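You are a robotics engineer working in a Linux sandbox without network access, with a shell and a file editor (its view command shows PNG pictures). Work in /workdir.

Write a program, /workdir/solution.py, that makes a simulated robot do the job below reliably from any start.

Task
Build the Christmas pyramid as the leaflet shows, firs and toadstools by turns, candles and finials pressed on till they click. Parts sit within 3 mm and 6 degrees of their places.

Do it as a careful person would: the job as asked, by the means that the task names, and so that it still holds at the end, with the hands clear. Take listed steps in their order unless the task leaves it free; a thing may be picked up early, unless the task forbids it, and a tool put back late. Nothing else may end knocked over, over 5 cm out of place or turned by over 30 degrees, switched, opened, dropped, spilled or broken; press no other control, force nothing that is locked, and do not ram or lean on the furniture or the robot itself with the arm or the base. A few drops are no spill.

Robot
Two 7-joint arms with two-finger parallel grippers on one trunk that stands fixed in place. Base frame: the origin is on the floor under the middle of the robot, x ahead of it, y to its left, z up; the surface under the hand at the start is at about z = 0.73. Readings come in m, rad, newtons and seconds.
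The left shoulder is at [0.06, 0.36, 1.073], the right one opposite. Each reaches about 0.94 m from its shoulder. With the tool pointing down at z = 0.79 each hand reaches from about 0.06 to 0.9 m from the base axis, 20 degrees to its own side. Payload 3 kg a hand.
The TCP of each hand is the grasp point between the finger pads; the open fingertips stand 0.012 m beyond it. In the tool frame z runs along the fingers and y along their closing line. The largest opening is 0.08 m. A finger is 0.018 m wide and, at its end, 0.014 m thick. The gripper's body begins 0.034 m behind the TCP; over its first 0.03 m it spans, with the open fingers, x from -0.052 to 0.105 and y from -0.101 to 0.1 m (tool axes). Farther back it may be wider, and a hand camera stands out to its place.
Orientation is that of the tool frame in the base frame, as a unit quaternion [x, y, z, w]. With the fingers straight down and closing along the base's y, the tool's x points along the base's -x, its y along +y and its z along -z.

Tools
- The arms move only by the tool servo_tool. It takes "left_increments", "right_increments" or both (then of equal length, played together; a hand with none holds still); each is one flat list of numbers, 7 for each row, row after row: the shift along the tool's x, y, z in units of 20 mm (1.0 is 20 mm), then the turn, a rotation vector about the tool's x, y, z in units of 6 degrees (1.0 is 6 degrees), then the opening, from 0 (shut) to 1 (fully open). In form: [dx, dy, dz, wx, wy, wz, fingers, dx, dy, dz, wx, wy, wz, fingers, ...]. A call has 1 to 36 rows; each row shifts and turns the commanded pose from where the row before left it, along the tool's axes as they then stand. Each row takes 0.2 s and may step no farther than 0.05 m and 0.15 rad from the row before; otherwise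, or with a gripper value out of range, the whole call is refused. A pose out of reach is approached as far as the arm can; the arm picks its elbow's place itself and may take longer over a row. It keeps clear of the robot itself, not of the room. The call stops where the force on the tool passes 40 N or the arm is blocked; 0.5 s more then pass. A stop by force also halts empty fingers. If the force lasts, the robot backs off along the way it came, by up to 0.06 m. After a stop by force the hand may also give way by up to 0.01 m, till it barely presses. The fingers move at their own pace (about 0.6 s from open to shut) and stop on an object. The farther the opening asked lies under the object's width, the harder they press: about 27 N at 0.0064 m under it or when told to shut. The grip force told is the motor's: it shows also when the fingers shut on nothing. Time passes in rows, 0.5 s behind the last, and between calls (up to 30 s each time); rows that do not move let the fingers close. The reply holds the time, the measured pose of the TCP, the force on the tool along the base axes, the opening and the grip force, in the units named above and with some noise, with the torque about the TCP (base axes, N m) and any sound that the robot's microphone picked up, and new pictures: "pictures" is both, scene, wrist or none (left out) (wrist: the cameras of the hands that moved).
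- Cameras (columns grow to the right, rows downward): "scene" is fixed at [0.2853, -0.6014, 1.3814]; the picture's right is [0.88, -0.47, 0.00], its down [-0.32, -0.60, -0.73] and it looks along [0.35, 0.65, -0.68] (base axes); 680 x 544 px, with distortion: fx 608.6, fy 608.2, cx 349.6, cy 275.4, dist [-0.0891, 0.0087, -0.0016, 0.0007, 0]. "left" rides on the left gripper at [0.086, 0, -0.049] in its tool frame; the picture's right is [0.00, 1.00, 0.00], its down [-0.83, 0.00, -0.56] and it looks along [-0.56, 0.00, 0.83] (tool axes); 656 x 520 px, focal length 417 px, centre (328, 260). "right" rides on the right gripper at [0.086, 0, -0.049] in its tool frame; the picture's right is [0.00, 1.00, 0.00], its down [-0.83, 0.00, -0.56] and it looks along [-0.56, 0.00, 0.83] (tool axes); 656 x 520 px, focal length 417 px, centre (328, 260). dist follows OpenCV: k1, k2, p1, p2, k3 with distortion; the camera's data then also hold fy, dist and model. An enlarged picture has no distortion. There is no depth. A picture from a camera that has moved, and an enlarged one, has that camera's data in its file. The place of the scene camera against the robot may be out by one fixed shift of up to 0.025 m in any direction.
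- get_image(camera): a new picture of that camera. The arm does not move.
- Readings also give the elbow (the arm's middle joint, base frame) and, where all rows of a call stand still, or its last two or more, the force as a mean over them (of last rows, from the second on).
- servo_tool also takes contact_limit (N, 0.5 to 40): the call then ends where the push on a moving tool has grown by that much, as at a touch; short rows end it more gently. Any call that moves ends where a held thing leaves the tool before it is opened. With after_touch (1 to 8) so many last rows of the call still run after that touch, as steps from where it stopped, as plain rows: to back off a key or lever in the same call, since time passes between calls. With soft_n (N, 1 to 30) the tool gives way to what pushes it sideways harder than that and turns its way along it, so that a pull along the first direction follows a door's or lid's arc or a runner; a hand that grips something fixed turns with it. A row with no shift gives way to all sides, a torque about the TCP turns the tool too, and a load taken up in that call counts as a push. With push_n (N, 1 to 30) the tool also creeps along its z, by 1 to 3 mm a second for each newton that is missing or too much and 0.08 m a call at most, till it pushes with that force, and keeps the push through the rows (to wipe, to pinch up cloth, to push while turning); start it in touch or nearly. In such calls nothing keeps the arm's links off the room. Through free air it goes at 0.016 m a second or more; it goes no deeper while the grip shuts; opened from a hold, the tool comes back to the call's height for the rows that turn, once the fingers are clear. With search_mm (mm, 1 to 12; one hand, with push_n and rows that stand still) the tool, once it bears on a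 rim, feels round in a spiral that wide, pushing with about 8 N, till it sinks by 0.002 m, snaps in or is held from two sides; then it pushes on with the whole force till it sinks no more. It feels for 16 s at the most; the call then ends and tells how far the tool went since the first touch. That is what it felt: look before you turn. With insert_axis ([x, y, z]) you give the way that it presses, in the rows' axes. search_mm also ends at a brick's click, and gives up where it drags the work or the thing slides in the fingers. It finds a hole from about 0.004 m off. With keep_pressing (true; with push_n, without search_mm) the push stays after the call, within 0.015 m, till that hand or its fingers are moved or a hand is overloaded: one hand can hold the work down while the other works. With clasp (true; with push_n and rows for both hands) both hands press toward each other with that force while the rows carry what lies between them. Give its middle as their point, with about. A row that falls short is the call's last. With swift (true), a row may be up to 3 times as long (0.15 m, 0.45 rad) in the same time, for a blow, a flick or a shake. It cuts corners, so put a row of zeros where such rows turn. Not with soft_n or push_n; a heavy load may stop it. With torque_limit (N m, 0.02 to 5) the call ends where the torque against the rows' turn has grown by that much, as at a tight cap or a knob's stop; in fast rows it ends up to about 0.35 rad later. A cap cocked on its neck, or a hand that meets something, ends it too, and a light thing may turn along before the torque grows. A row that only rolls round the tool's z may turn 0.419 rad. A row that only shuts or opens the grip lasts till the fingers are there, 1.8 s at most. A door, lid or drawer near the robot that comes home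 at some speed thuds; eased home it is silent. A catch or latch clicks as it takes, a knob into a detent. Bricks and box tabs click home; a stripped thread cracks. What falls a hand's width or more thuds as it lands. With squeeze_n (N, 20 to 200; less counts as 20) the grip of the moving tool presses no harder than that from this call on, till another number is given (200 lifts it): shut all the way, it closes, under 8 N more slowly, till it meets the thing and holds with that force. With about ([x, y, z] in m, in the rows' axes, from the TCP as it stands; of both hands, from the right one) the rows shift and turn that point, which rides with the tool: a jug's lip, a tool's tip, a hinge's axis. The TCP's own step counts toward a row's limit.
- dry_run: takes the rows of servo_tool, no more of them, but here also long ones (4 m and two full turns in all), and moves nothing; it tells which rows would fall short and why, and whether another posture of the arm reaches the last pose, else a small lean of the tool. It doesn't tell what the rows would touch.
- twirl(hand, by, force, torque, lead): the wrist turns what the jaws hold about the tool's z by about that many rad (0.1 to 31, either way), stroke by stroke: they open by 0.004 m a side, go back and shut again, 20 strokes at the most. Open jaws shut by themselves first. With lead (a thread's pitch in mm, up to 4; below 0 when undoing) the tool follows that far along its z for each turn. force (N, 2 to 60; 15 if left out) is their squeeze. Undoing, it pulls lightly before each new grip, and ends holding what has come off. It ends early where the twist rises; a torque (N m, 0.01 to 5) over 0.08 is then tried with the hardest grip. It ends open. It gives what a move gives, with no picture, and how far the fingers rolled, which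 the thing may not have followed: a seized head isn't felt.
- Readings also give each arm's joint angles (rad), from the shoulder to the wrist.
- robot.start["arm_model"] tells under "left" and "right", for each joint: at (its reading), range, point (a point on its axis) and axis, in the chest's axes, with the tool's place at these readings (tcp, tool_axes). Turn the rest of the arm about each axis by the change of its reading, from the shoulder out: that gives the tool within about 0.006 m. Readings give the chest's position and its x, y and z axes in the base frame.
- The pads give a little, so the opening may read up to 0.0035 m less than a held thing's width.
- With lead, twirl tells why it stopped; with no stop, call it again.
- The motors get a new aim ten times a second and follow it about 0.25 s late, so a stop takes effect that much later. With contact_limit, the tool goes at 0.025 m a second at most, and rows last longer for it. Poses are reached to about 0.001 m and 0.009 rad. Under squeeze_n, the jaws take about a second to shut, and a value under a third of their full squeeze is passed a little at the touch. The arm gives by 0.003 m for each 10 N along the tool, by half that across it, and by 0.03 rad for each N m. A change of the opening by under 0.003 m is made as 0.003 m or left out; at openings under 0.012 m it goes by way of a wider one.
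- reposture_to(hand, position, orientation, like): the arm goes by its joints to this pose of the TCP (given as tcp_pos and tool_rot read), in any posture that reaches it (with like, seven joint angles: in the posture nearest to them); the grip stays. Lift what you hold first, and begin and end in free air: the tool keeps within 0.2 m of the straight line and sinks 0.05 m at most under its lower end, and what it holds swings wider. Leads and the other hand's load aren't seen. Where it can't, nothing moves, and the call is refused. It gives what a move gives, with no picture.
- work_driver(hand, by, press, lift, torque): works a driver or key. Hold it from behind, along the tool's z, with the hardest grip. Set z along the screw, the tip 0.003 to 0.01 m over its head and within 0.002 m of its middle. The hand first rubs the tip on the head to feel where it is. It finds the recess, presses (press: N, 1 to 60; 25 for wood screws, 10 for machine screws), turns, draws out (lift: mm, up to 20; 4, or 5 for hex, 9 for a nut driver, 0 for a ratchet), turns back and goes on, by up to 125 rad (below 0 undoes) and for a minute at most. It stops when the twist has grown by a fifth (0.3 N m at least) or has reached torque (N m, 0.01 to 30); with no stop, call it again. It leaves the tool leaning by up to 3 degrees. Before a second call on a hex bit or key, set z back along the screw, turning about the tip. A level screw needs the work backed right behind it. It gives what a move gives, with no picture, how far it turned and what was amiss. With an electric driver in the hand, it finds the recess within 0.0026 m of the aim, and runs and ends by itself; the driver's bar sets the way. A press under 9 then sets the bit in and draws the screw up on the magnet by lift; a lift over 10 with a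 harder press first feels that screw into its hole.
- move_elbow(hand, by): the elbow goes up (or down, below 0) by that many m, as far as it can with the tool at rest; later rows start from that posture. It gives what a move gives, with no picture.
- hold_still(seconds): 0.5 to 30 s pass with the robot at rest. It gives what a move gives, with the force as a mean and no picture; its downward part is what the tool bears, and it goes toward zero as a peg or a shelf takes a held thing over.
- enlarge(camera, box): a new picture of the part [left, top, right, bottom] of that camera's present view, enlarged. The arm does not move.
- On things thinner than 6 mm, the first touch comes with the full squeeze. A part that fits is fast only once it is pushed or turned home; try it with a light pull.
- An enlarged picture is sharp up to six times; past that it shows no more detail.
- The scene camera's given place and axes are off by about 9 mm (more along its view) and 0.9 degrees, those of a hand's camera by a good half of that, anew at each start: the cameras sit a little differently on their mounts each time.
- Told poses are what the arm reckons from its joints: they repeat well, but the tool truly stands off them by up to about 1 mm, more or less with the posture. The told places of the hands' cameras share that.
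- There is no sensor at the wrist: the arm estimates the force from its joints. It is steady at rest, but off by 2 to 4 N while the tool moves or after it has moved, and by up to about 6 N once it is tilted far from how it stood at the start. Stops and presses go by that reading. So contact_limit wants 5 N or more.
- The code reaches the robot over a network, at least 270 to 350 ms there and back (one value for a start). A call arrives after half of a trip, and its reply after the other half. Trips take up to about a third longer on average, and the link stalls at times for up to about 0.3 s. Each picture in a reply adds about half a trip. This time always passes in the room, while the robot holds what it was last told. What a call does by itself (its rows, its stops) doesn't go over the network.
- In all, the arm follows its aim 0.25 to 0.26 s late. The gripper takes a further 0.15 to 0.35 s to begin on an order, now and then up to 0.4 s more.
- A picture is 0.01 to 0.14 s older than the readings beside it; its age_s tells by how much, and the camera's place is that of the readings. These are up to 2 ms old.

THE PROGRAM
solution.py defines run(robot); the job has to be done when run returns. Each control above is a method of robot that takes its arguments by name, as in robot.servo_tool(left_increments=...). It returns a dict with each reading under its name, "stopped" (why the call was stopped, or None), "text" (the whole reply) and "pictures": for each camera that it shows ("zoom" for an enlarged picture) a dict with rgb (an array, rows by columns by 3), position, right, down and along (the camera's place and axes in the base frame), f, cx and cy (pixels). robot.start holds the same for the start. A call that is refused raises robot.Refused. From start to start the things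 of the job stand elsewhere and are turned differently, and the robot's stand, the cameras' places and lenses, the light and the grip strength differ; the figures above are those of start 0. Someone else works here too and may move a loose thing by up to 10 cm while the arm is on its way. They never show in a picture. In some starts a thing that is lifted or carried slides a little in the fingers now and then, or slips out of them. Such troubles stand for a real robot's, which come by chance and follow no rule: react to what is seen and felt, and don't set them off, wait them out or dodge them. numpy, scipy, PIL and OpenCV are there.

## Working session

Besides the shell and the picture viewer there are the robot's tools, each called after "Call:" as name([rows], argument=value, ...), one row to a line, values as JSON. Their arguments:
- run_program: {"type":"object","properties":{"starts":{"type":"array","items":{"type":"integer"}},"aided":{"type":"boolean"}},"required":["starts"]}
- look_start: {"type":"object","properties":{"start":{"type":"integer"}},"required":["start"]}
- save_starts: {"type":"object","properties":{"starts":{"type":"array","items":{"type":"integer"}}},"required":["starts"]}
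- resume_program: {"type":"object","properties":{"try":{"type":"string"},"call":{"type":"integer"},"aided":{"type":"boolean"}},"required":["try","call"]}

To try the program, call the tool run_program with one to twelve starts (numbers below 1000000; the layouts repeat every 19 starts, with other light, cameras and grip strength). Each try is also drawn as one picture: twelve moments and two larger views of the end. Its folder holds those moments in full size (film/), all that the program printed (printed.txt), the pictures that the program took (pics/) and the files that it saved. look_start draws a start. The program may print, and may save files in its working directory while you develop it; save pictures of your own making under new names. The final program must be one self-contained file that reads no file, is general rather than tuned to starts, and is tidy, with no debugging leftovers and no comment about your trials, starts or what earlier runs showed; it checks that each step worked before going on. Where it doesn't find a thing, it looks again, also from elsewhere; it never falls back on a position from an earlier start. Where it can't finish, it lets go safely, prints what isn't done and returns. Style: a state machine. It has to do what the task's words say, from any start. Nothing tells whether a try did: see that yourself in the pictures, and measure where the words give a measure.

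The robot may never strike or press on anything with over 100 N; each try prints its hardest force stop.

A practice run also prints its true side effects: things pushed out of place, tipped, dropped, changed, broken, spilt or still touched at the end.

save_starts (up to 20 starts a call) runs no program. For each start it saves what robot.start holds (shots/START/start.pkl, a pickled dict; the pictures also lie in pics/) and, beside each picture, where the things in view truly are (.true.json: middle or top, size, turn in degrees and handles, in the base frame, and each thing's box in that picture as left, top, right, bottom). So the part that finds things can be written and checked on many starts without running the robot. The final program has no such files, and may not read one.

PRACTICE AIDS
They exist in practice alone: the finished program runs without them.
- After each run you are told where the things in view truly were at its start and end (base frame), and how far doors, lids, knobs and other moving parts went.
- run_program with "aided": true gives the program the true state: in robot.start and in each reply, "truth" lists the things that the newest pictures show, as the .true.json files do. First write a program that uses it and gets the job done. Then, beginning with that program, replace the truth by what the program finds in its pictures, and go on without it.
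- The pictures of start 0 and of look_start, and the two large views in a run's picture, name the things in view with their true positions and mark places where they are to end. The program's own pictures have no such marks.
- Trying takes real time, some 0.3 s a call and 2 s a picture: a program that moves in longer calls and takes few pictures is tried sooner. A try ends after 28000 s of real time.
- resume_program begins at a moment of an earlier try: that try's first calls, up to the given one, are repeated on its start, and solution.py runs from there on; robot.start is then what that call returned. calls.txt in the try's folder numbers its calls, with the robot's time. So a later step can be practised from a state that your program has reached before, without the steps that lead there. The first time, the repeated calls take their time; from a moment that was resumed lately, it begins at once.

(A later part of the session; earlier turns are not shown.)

View /workdir/view/m0.png

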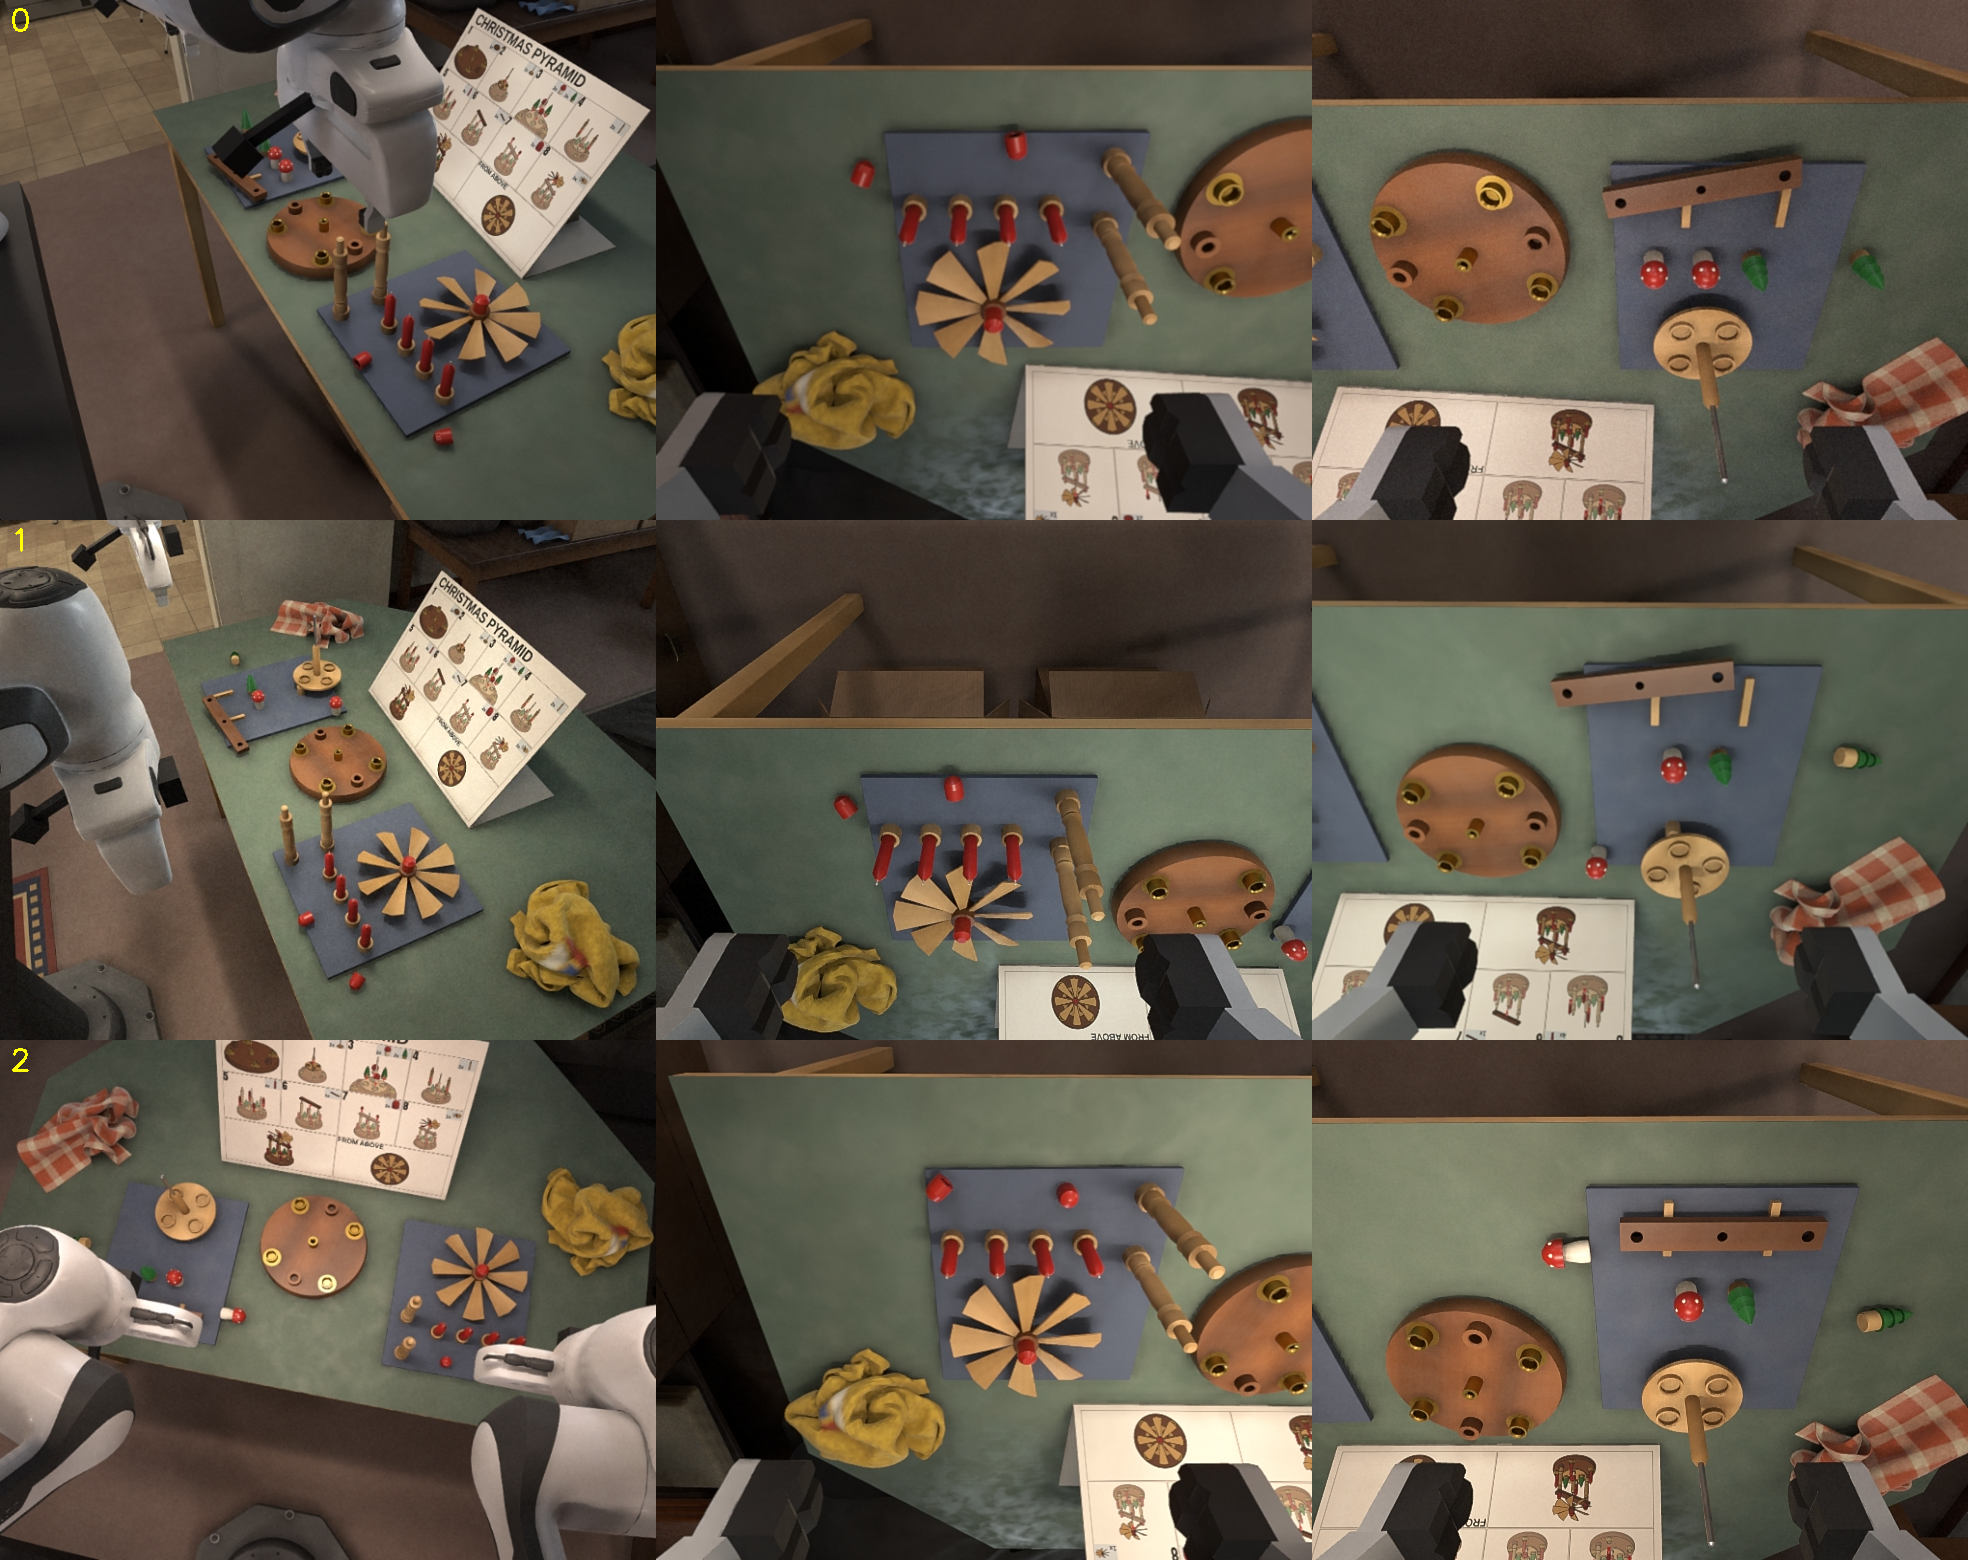

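View /workdir/view/m3.png

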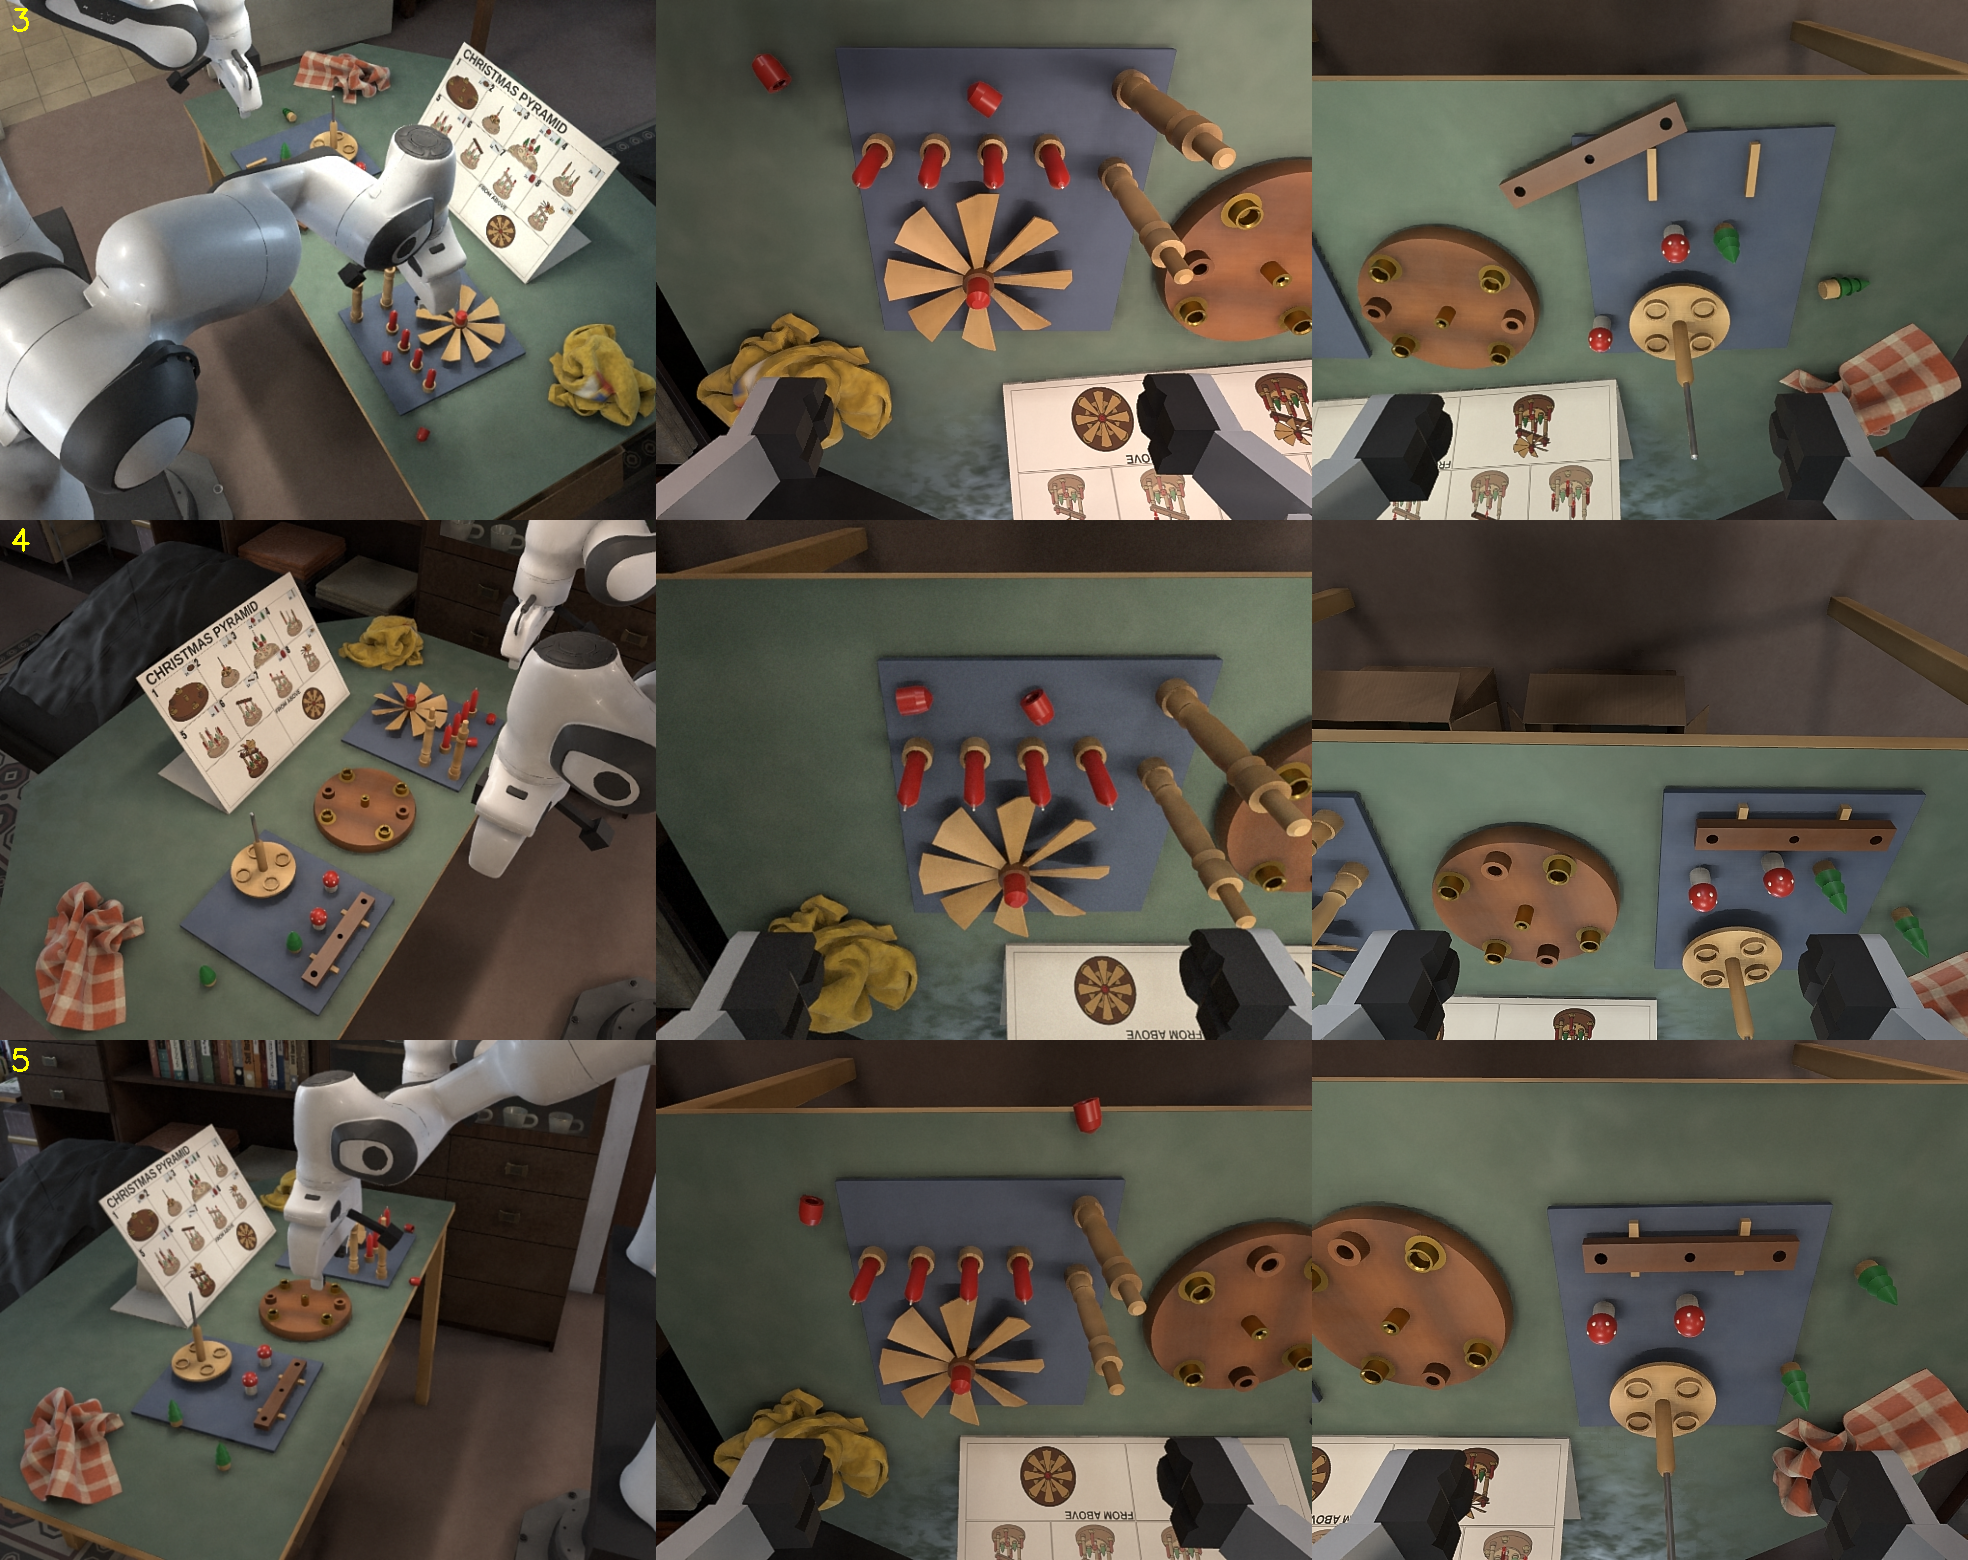

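```bash
cd /workdir; cat > dev/mont2.py <<'E'
import pickle,numpy as np,cv2,sys
def mont(ss,name):
    ims=[]
    for s in ss:
        d=pickle.load(open(f'shots/{s}/start.pkl','rb'))
        r=np.hstack([cv2.resize(d['pictures'][c]['rgb'][:,:,::-1],(492,390),interpolation=cv2.INTER_AREA) for c in('right','left')])
        cv2.putText(r,str(s),(10,30),0,1,(0,255,255),2); ims.append(r)
    if len(ims)%2: ims.append(ims[0]*0)
    cv2.imwrite(name,np.vstack([np.hstack(ims[i:i+2]) for i in range(0,len(ims),2)]))
mont(range(6,12),'view/a.png');mont(range(12,19),'view/b.png')
E
python3 dev/mont2.py
```

```text
(no output)
```

View /workdir/view/a.png

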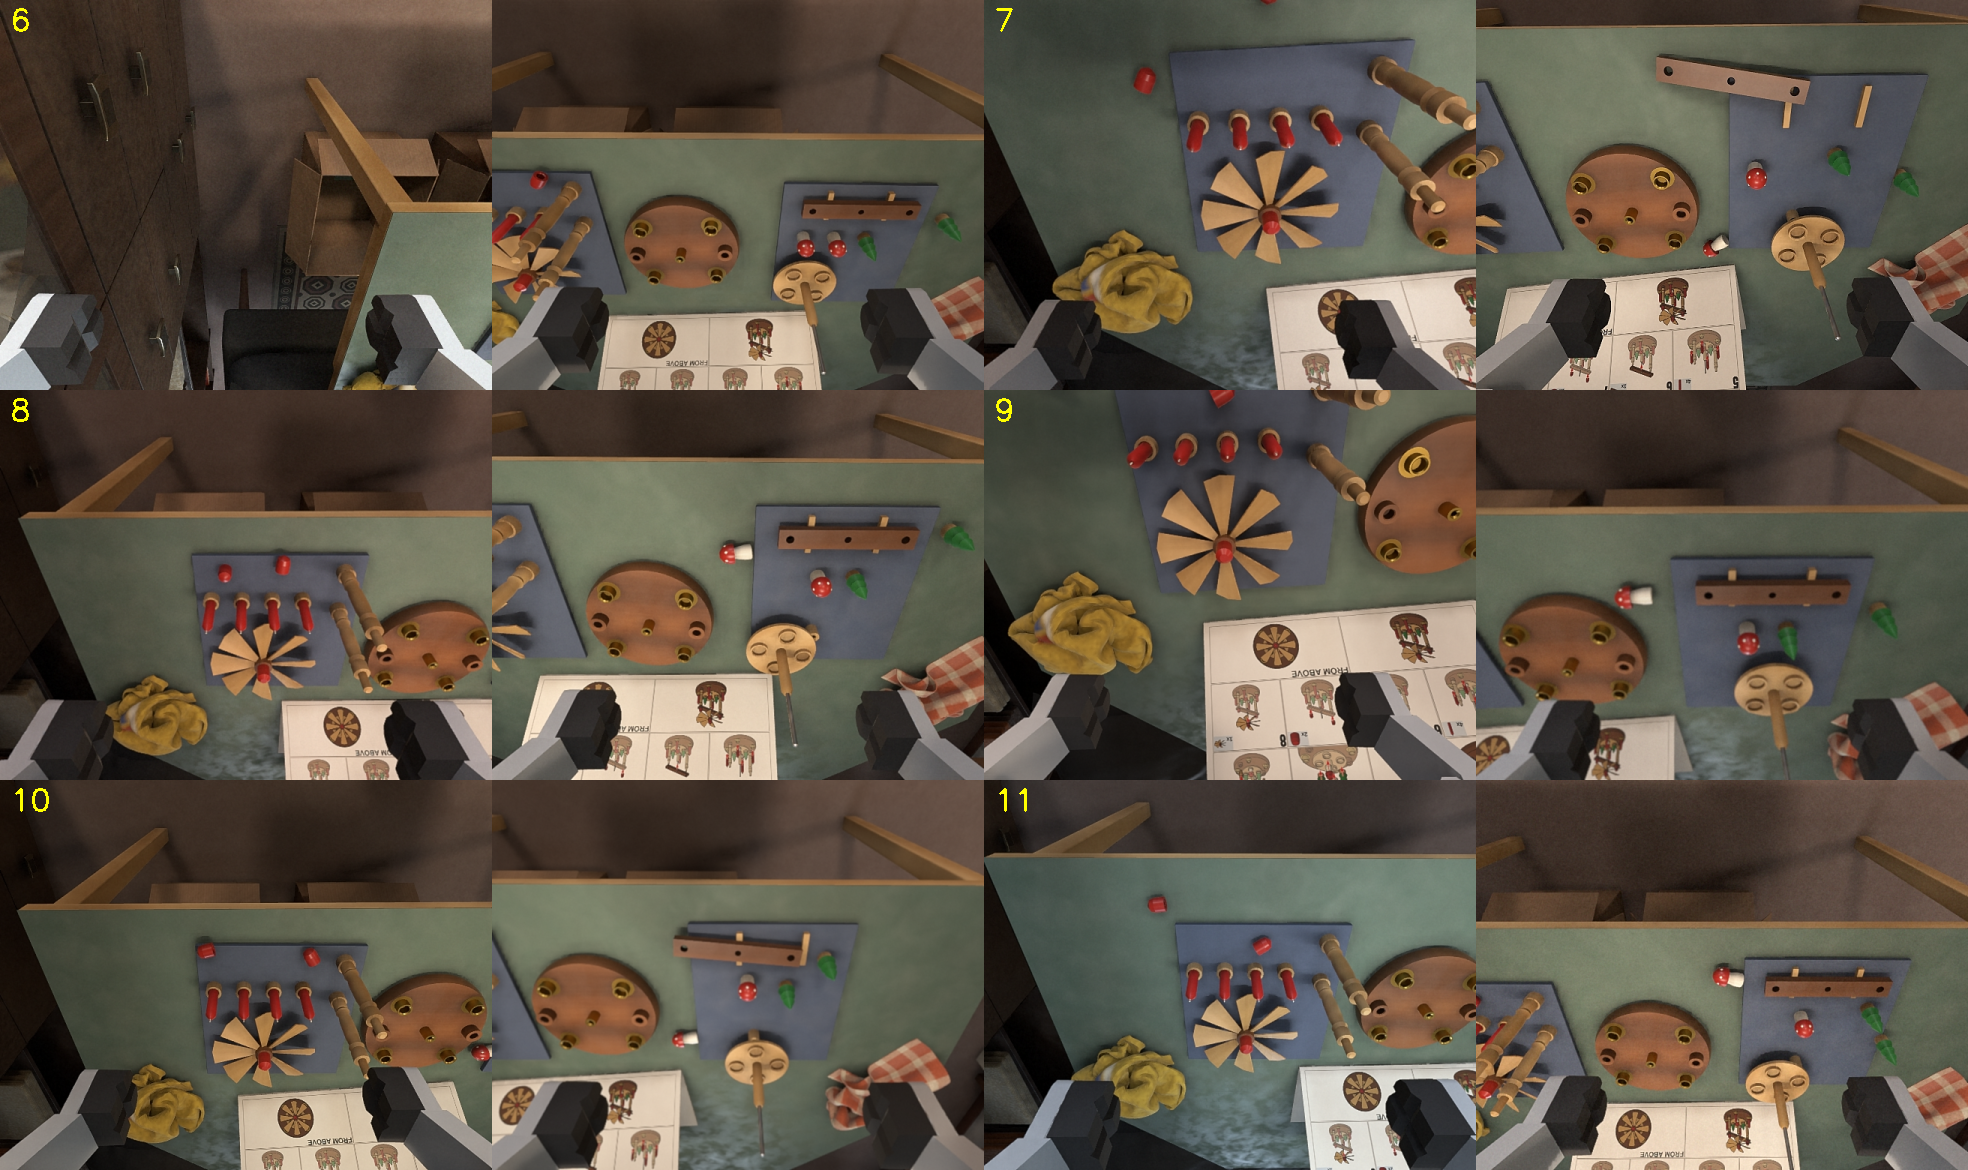

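View /workdir/view/b.png

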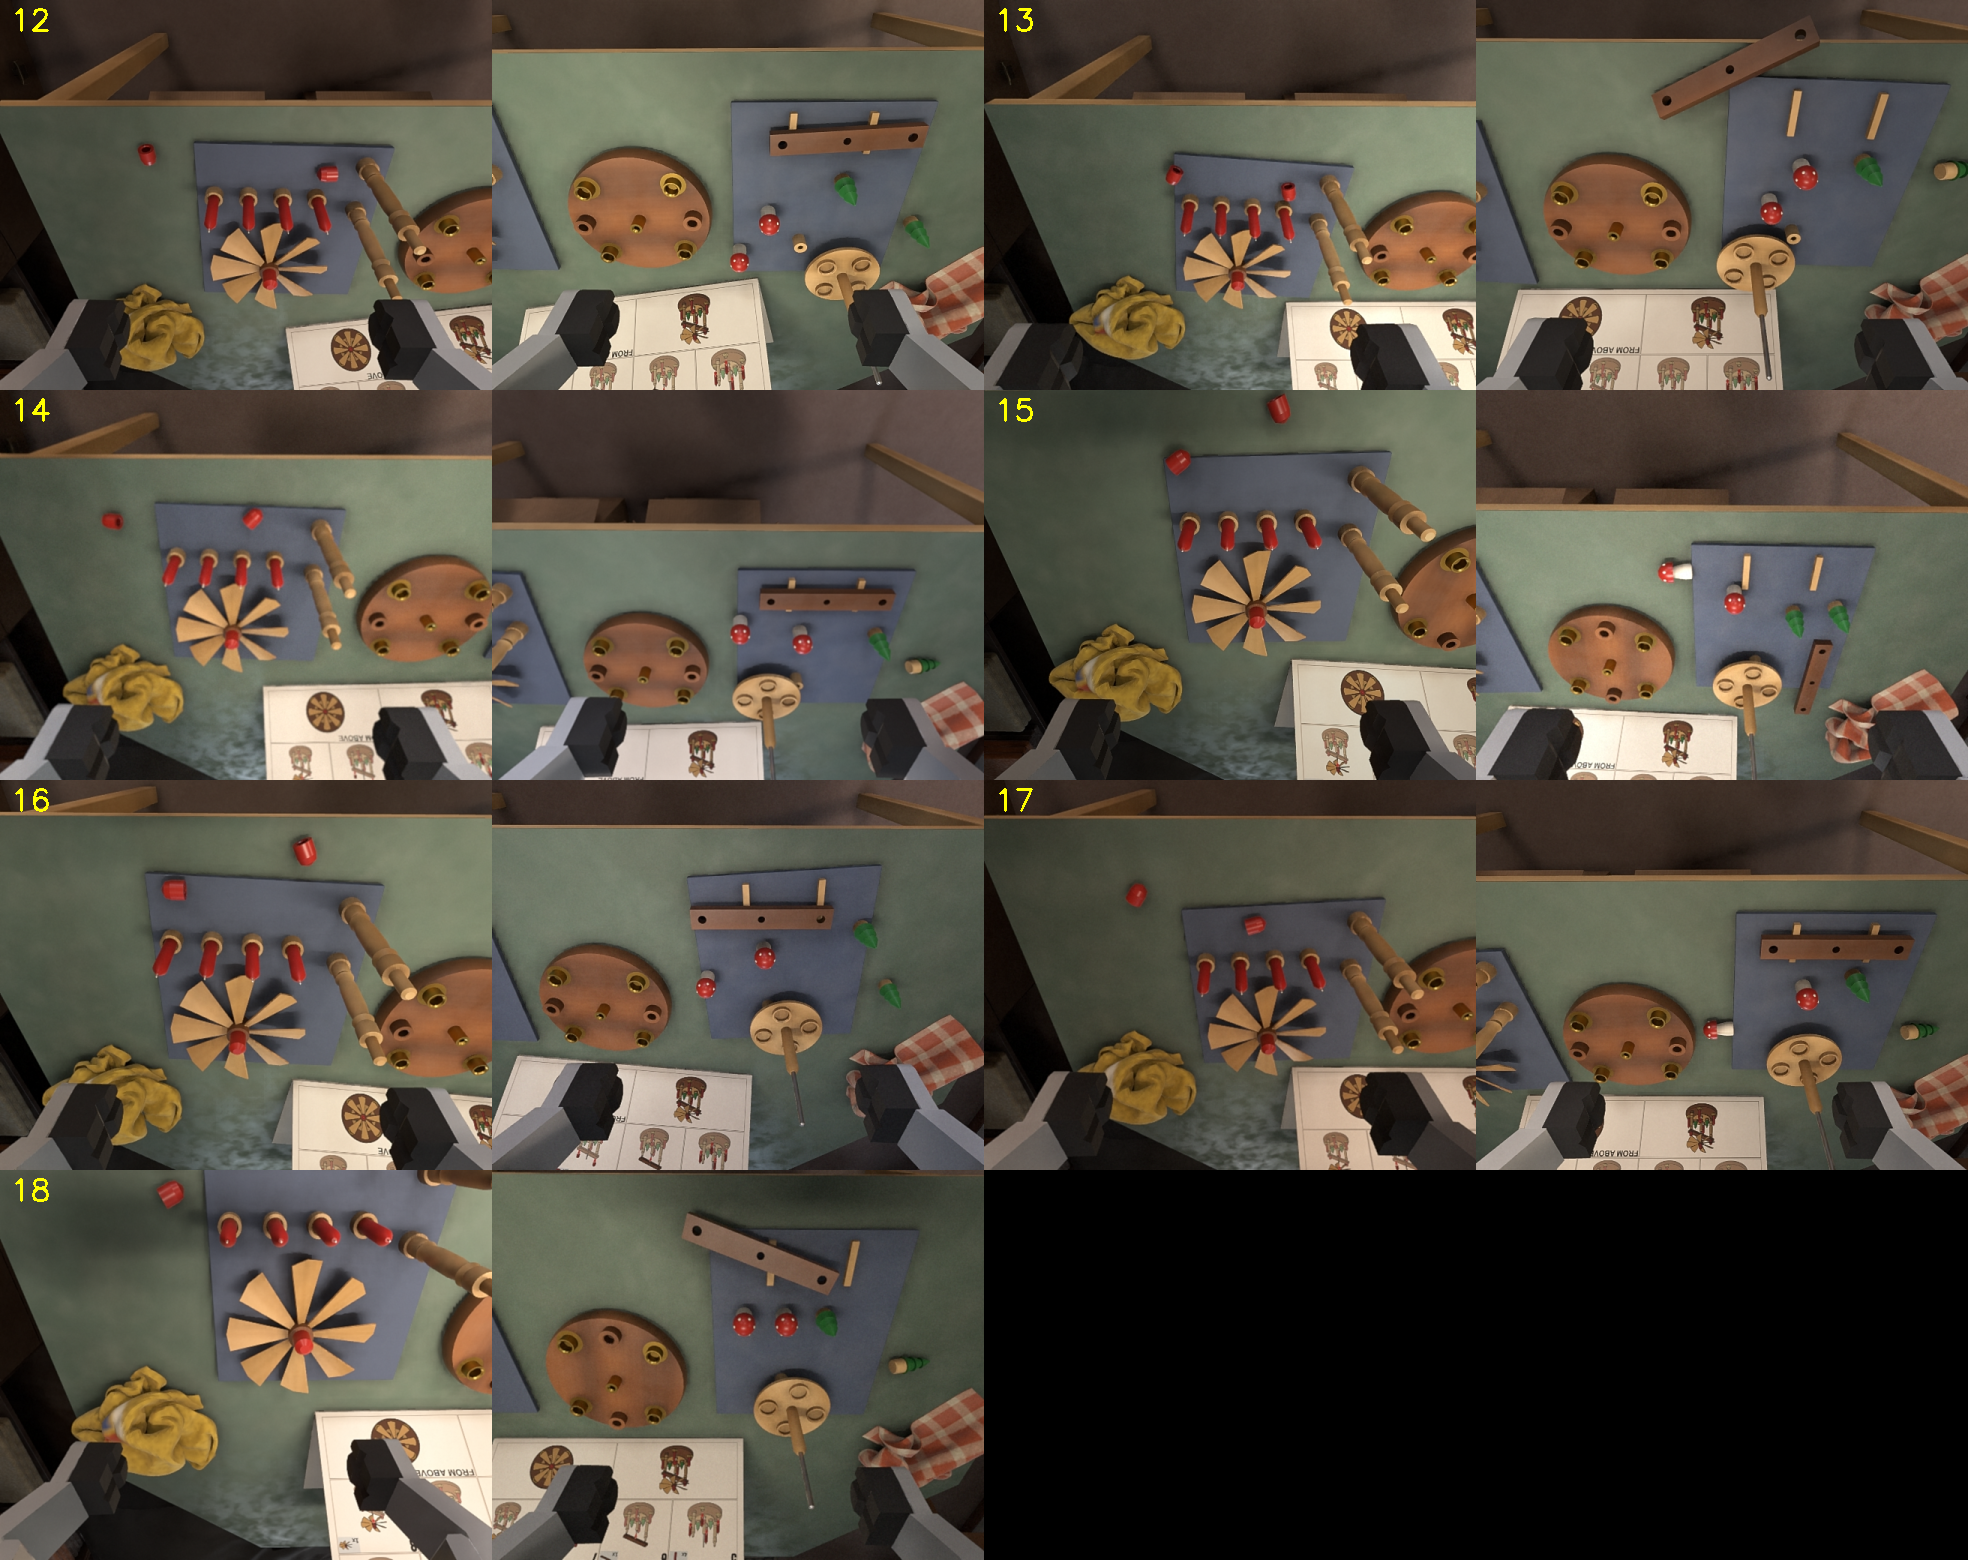

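```bash
cd /workdir; cat > solution.py <<'E'
import cv2, numpy as np
def run(robot):
    print(robot.start.get('truth'))
    print([m for m in dir(robot) if not m.startswith('_')])
    for i,b in enumerate([[380,45,615,325],[400,70,510,170],[470,120,580,220],[510,160,610,260],[380,110,480,210],[430,160,540,270],[380,160,520,290]]):
        r=robot.enlarge(camera='scene',box=b)
        p=r['pictures']['zoom']; print({k:(v if k!='rgb' else v.shape) for k,v in p.items()}, r.keys())
        cv2.imwrite(f'leaf{i}.png',p['rgb'][:,:,::-1])
    print(r['text'])
    r=robot.enlarge(camera='left',box=[80,200,260,370])
    p=r['pictures']['zoom']; print({k:(v if k!='rgb' else v.shape) for k,v in p.items()}, r.keys())
    print(r['text'])
E
```

```text
(no output)
```

Call:
run_program(starts=[1], aided=true)

```text
start 1: the program ran to its end; ended at 4 s after 8 calls; force stops 0; side effects: none; picture: runs/002_start1/film.png
truly, at the start (base frame, m): pyramid foot middle [0.807, 0.058, 0.752], turned 95.0 degrees; pyramid turntable middle [0.866, 0.306, 0.829], turned 149.0 degrees; little fir middle [0.723, 0.491, 0.74], turned 146.0 degrees; toadstool middle [0.72, 0.285, 0.761], turned -90.0 degrees; little fir middle [0.72, 0.335, 0.768], turned -90.0 degrees; toadstool middle [0.864, 0.197, 0.761], turned -137.0 degrees; cross beam middle [0.633, 0.25, 0.753], turned 99.0 degrees; turned pillar middle [0.71, -0.115, 0.814], turned -90.0 degrees; turned pillar middle [0.645, -0.115, 0.814], turned -90.0 degrees; vane wheel middle [0.803, -0.225, 0.774], turned -90.0 degrees; red finial middle [0.624, -0.23, 0.749], turned -175.0 degrees; red finial middle [0.655, -0.347, 0.739], turned 172.0 degrees; pyramid candle middle [0.691, -0.17, 0.775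], turned -90.0 degrees; pyramid candle middle [0.691, -0.214, 0.775], turned -90.0 degrees; pyramid candle middle [0.691, -0.258, 0.775], turned -90.0 degrees; pyramid candle middle [0.691, -0.302, 0.775], turned -90.0 degrees
truly, at the end (base frame, m): pyramid foot middle [0.807, 0.058, 0.752], turned 95.0 degrees; pyramid turntable middle [0.866, 0.306, 0.829], turned 149.0 degrees; little fir middle [0.723, 0.491, 0.74], turned 146.0 degrees; toadstool middle [0.72, 0.285, 0.761], turned -90.0 degrees; little fir middle [0.72, 0.335, 0.768], turned -90.0 degrees; toadstool middle [0.864, 0.197, 0.761], turned -137.0 degrees; cross beam middle [0.633, 0.25, 0.753], turned 99.0 degrees; turned pillar middle [0.71, -0.115, 0.814], turned -90.0 degrees; turned pillar middle [0.645, -0.115, 0.814], turned -90.0 degrees; vane wheel middle [0.803, -0.225, 0.774], turned -90.0 degrees; red finial middle [0.624, -0.23, 0.749], turned -175.0 degrees; red finial middle [0.655, -0.347, 0.739], turned 172.0 degrees; pyramid candle middle [0.691, -0.17, 0.775], turned -90.0 degrees; pyramid candle middle [0.691, -0.214, 0.775], turned -90.0 degrees; pyramid candle middle [0.691, -0.258, 0.775], turned -90.0 degrees; pyramid candle middle [0.691, -0.302, 0.775], turned -90.0 degrees
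-0.6877, -0.657 ]), 'along': array([ 0.2691,  0.5994, -0.7539]), 'f': 2776.0, 'cx': -222.6, 'cy': 1101.2, 'age_s': 0.081, 'rgb': (545, 680, 3)} dict_keys(['stopped', 'text', '5.25 times; it has an f, cx and cy of its own', 'truth', 'pictures'])
{'position': array([ 0.5125, -0.5729,  1.4847]), 'right': array([ 0.9123, -0.4096,  0.    ]), 'down': array([-0.3088, -0.6877, -0.657 ]), 'along': array([ 0.2691,  0.5994, -0.7539]), 'f': 2787.8, 'cx': -601.4, 'cy': 838.7, 'age_s': 0.062, 'rgb': (545, 680, 3)} dict_keys(['stopped', 'text', '5.28 times; it has an f, cx and cy of its own', 'truth', 'pictures'])
{'position': array([ 0.5125, -0.5729,  1.4847]), 'right': array([ 0.9123, -0.4096,  0.    ]), 'down': array([-0.3088, -0.6877, -0.657 ]), 'along': array([ 0.2691,  0.5994, -0.7539]), 'f': 2804.7, 'cx': -797.5, 'cy': 627.1, 'age_s': 0.106, 'rgb': (545, 680, 3)} dict_keys(['stopped', 'text', '5.31 times; it has an f, cx and cy of its own', 'truth', 'pictures'])
{'position': array([ 0.5125, -0.5729,  1.4847]), 'right': array([ 0.9123, -0.4096,  0.    ]), 'down': array([-0.3088, -0.6877, -0.657 ]), 'along': array([ 0.2691,  0.5994, -0.7539]), 'f': 2821.8, 'cx': -93.8, 'cy': 894.8, 'age_s': 0.093, 'rgb': (545, 680, 3)} dict_keys(['stopped', 'text', '5.34 times; it has an f, cx and cy of its own', 'truth', 'pictures'])
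{'position': array([ 0.5125, -0.5729,  1.4847]), 'right': array([ 0.9123, -0.4096,  0.    ]), 'down': array([-0.3088, -0.6877, -0.657 ]), 'along': array([ 0.2691,  0.5994, -0.7539]), 'f': 2579.7, 'cx': -328.4, 'cy': 571.2, 'age_s': 0.084, 'rgb': (545, 680, 3)} dict_keys(['stopped', 'text', '4.88 times; it has an f, cx and cy of its own', 'truth', 'pictures'])
{'position': array([ 0.5125, -0.5729,  1.4847]), 'right': array([ 0.9123, -0.4096,  0.    ]), 'down': array([-0.3088, -0.6877, -0.657 ]), 'along': array([ 0.2691,  0.5994, -0.7539]), 'f': 2188.6, 'cx': -80.3, 'cy': 483.8, 'age_s': 0.065, 'rgb': (545, 680, 3)} dict_keys(['stopped', 'text', '4.14 times; it has an f, cx and cy of its own', 'truth', 'pictures'])
4.14 times; it has an f, cx and cy of its own
{'position': array([0.4902, 0.2532, 1.1296]), 'right': array([-0.001 ,  1.    , -0.0035]), 'down': array([0.8261, 0.0027, 0.5635]), 'along': array([ 0.5635, -0.0023, -0.8261]), 'f': 1275.4, 'cx': 811.3, 'cy': 183.5, 'age_s': 0.032, 'rgb': (520, 656, 3)} dict_keys(['stopped', 'text', '3.06 times; it has an f, cx and cy of its own', 'truth', 'pictures'])
3.06 times; it has an f, cx and cy of its own
```

```bash
cd /workdir; ls runs/* ; head -c 2500 runs/002_start1/printed.txt; cat runs/002_start1/calls.txt; python3 -c "
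import cv2,numpy as np
ims=[cv2.imread(f'runs/002_start1/leaf{i}.png') for i in range(7)]
cv2.imwrite('view/a.png',np.vstack([np.hstack([ims[0],ims[1],ims[2]]),np.hstack([ims[3],ims[4],ims[5]])]))"
```

```text
calls.txt
film
film.png
leaf0.png
leaf1.png
leaf2.png
leaf3.png
leaf4.png
leaf5.png
leaf6.png
pics
printed.txt
solution.py
[{'name': 'pyramid foot', 'centre': [0.807, 0.058, 0.752], 'size': [0.192, 0.192, 0.044], 'yaw': 95.0, 'tilt': 0, 'foot_top_z': [0.73, 0.774]}, {'name': 'pyramid turntable', 'centre': [0.866, 0.306, 0.829], 'size': [0.108, 0.108, 0.178], 'yaw': 149.0, 'tilt': 0, 'foot_top_z': [0.74, 0.918]}, {'name': 'little fir', 'centre': [0.723, 0.491, 0.74], 'size': [0.024, 0.024, 0.056], 'yaw': 146.0, 'tilt': 100, 'foot_top_z': [0.72, 0.76]}, {'name': 'toadstool', 'centre': [0.72, 0.285, 0.761], 'size': [0.027, 0.027, 0.043], 'yaw': -90.0, 'tilt': 0, 'foot_top_z': [0.74, 0.783]}, {'name': 'little fir', 'centre': [0.72, 0.335, 0.768], 'size': [0.024, 0.024, 0.056], 'yaw': -90.0, 'tilt': 0, 'foot_top_z': [0.74, 0.796]}, {'name': 'toadstool', 'centre': [0.864, 0.197, 0.761], 'size': [0.027, 0.027, 0.043], 'yaw': -137.0, 'tilt': 0, 'foot_top_z': [0.74, 0.783]}, {'name': 'cross beam', 'centre': [0.633, 0.25, 0.753], 'size': [0.172, 0.026, 0.012], 'yaw': 99.0, 'tilt': 7, 'foot_top_z': [0.736, 0.769]}, {'name': 'turned pillar', 'centre': [0.71, -0.115, 0.814], 'size': [0.019, 0.019, 0.147], 'yaw': -90.0, 'tilt': 0, 'foot_top_z': [0.741, 0.888]}, {'name': 'turned pillar', 'centre': [0.645, -0.115, 0.814], 'size': [0.019, 0.019, 0.147], 'yaw': -90.0, 'tilt': 0, 'foot_top_z': [0.741, 0.888]}, {'name': 'vane wheel', 'centre': [0.803, -0.225, 0.774], 'size': [0.168, 0.168, 0.049], 'yaw': -90.0, 'tilt': 0, 'foot_top_z': [0.75, 0.799]}, {'name': 'red finial', 'centre':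 [0.624, -0.23, 0.749], 'size': [0.019, 0.019, 0.023], 'yaw': -175.0, 'tilt': 90, 'foot_top_z': [0.74, 0.759]}, {'name': 'red finial', 'centre': [0.655, -0.347, 0.739], 'size': [0.019, 0.019, 0.023], 'yaw': 172.0, 'tilt': 104, 'foot_top_z': [0.726, 0.753]}, {'name': 'pyramid candle', 'centre': [0.691, -0.17, 0.775], 'size': [0.014, 0.014, 0.07], 'yaw': -90.0, 'tilt': 0, 'foot_top_z': [0.74, 0.81]}, {'name': 'pyramid candle', 'centre': [0.691, -0.214, 0.775], 'size': [0.014, 0.014, 0.07], 'yaw': -90.0, 'tilt': 0, 'foot_top_z': [0.74, 0.81]}, {'name': 'pyramid candle', 'centre': [0.691, -0.258, 0.775], 'size': [0.014, 0.014, 0.07], 'yaw': -90.0, 'tilt': 0, 'foot_top_z': [0.74, 0.81]}, {'name': 'pyramid candle', 'centre': [0.691, -0.302, 0.775], 'size': [0.014, 0.014, 0.07], 'yaw': -90.0, 'tilt': 0, 'foot_top_z': [0.74, 0.81]}]
['Refused', 'start']
{'position': array([ 0.5125, -0.5729,  1.4847]), 'right': array([ 0.9123, -0.4096,  0.    ]), 'down': array([-0.3088, -0.6877, -0.657 ]), 'along': array([ 0.2691,  0.5994, -0.1 0.2 s enlarge
2 0.8 s enlarge
3 1.3 s enlarge
4 1.9 s enlarge
5 2.4 s enlarge
6 3.0 s enlarge
7 3.5 s enlarge
8 4.0 s enlarge
```

View /workdir/view/a.png

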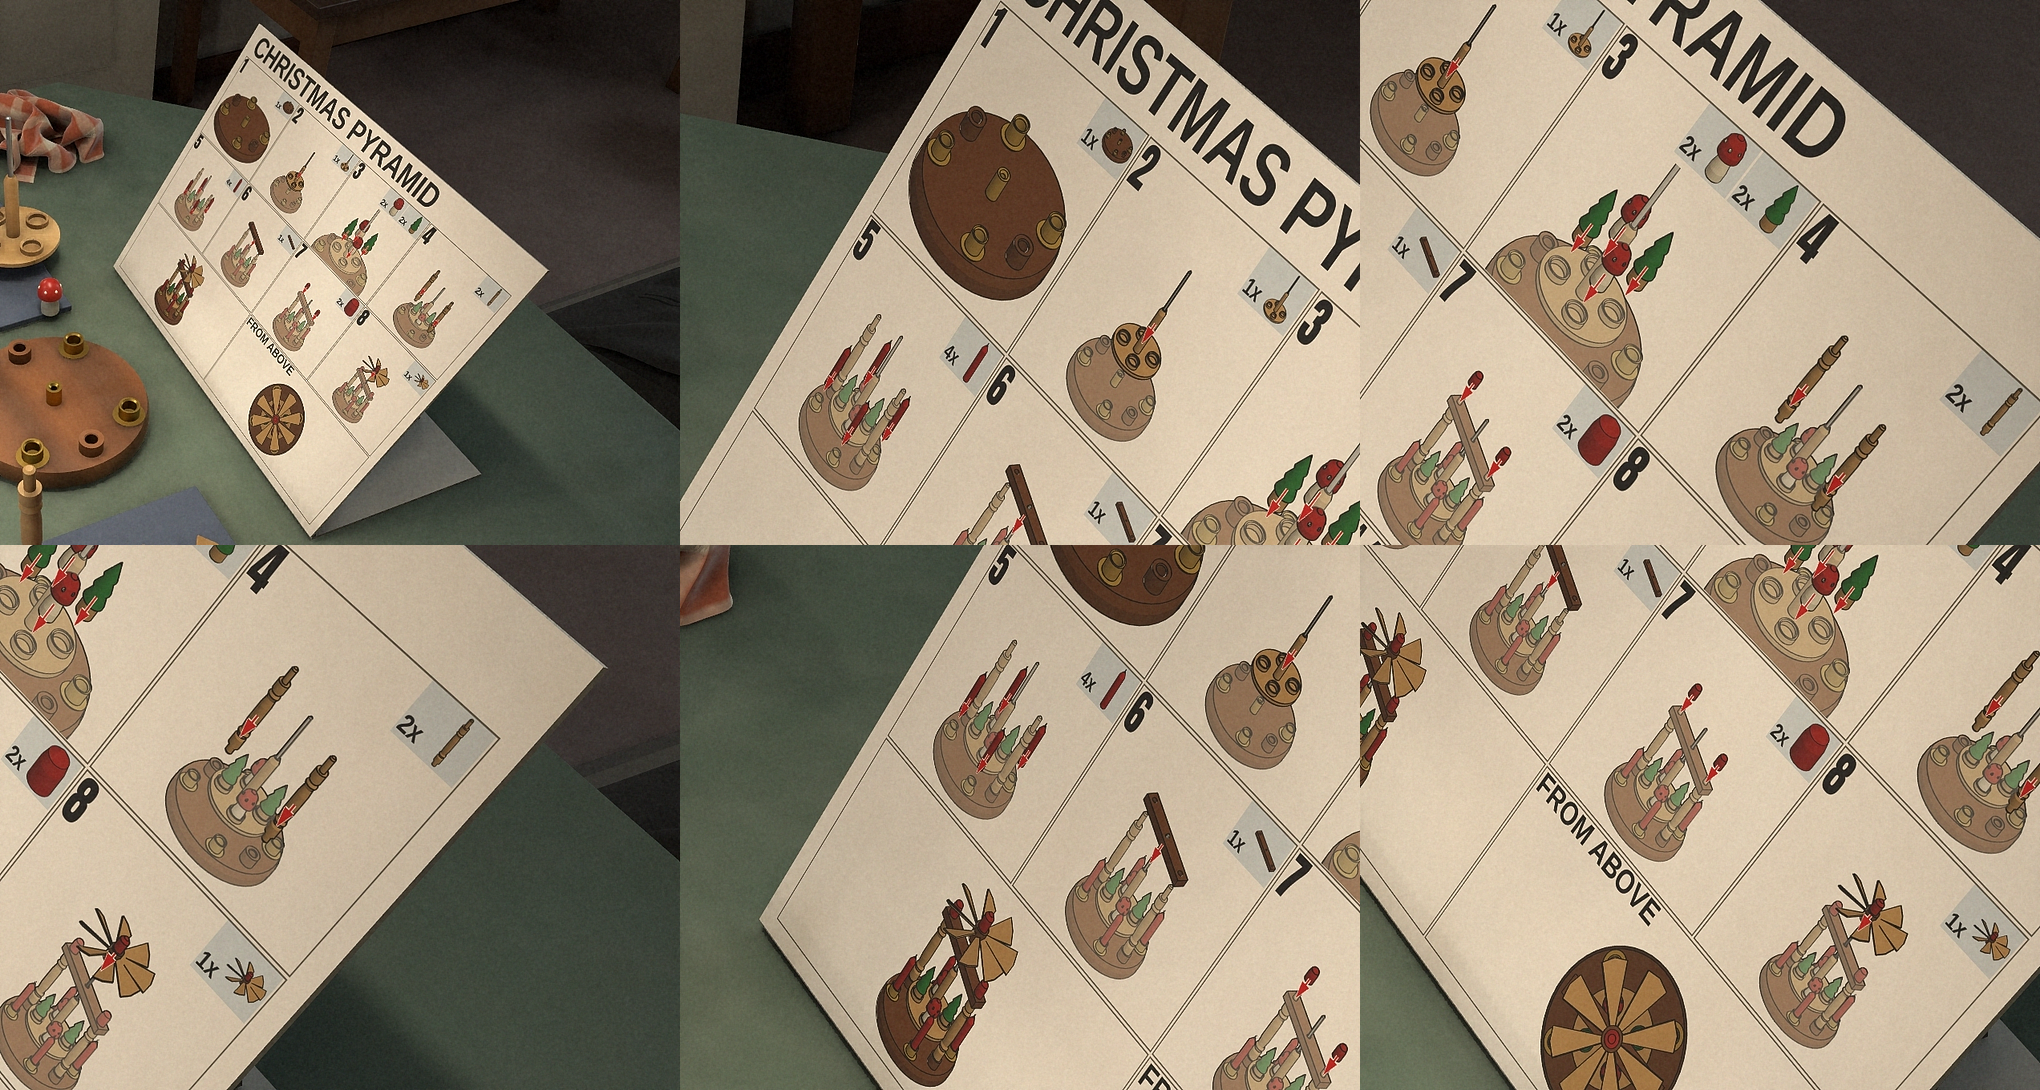

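Call:
look_start(start=13)

```text
t: 0.0
left_tcp_pos: [0.5563, 0.1921, 1.0284]
left_tool_rot: [0.0, 1.0, 0.001, -0.002]
left_force: [0.0, 0.0, 0.0]
left_ft_torque: [0.0, 0.01, 0.01]
left_opening: 0.08
left_grasp_force: 0.1
left_joint angles: [0.236, -0.021, 0.091, 2.21, 0.002, 0.956, 0.325]
left_elbow: [0.132, 0.3349, 1.391]
right_tcp_pos: [0.4827, -0.2523, 1.0641]
right_tool_rot: [0.0, 1.0, 0.001, 0.001]
right_force: [0.0, 0.0, 0.0]
right_ft_torque: [0.0, 0.0, 0.0]
right_opening: 0.08
right_grasp_force: 0.1
right_joint angles: [0.103, -0.33, 0.14, 2.442, 0.054, 1.026, 0.206]
right_elbow: [0.0339, -0.351, 1.3979]
chest position: [-0.0001, -0.0, 1.0731]
chest axes: [[1.0, -0.0002, 0.0], [0.0002, 1.0, 0.0], [0.0, 0.0, 1.0]]
pictures: runs/003_start13/pics/000_scene.png, runs/003_start13/pics/000_right.png, runs/003_start13/pics/000_left.png
```

View /workdir/runs/003_start13/pics/000_scene.png

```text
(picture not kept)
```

View /workdir/runs/002_start1/film.png

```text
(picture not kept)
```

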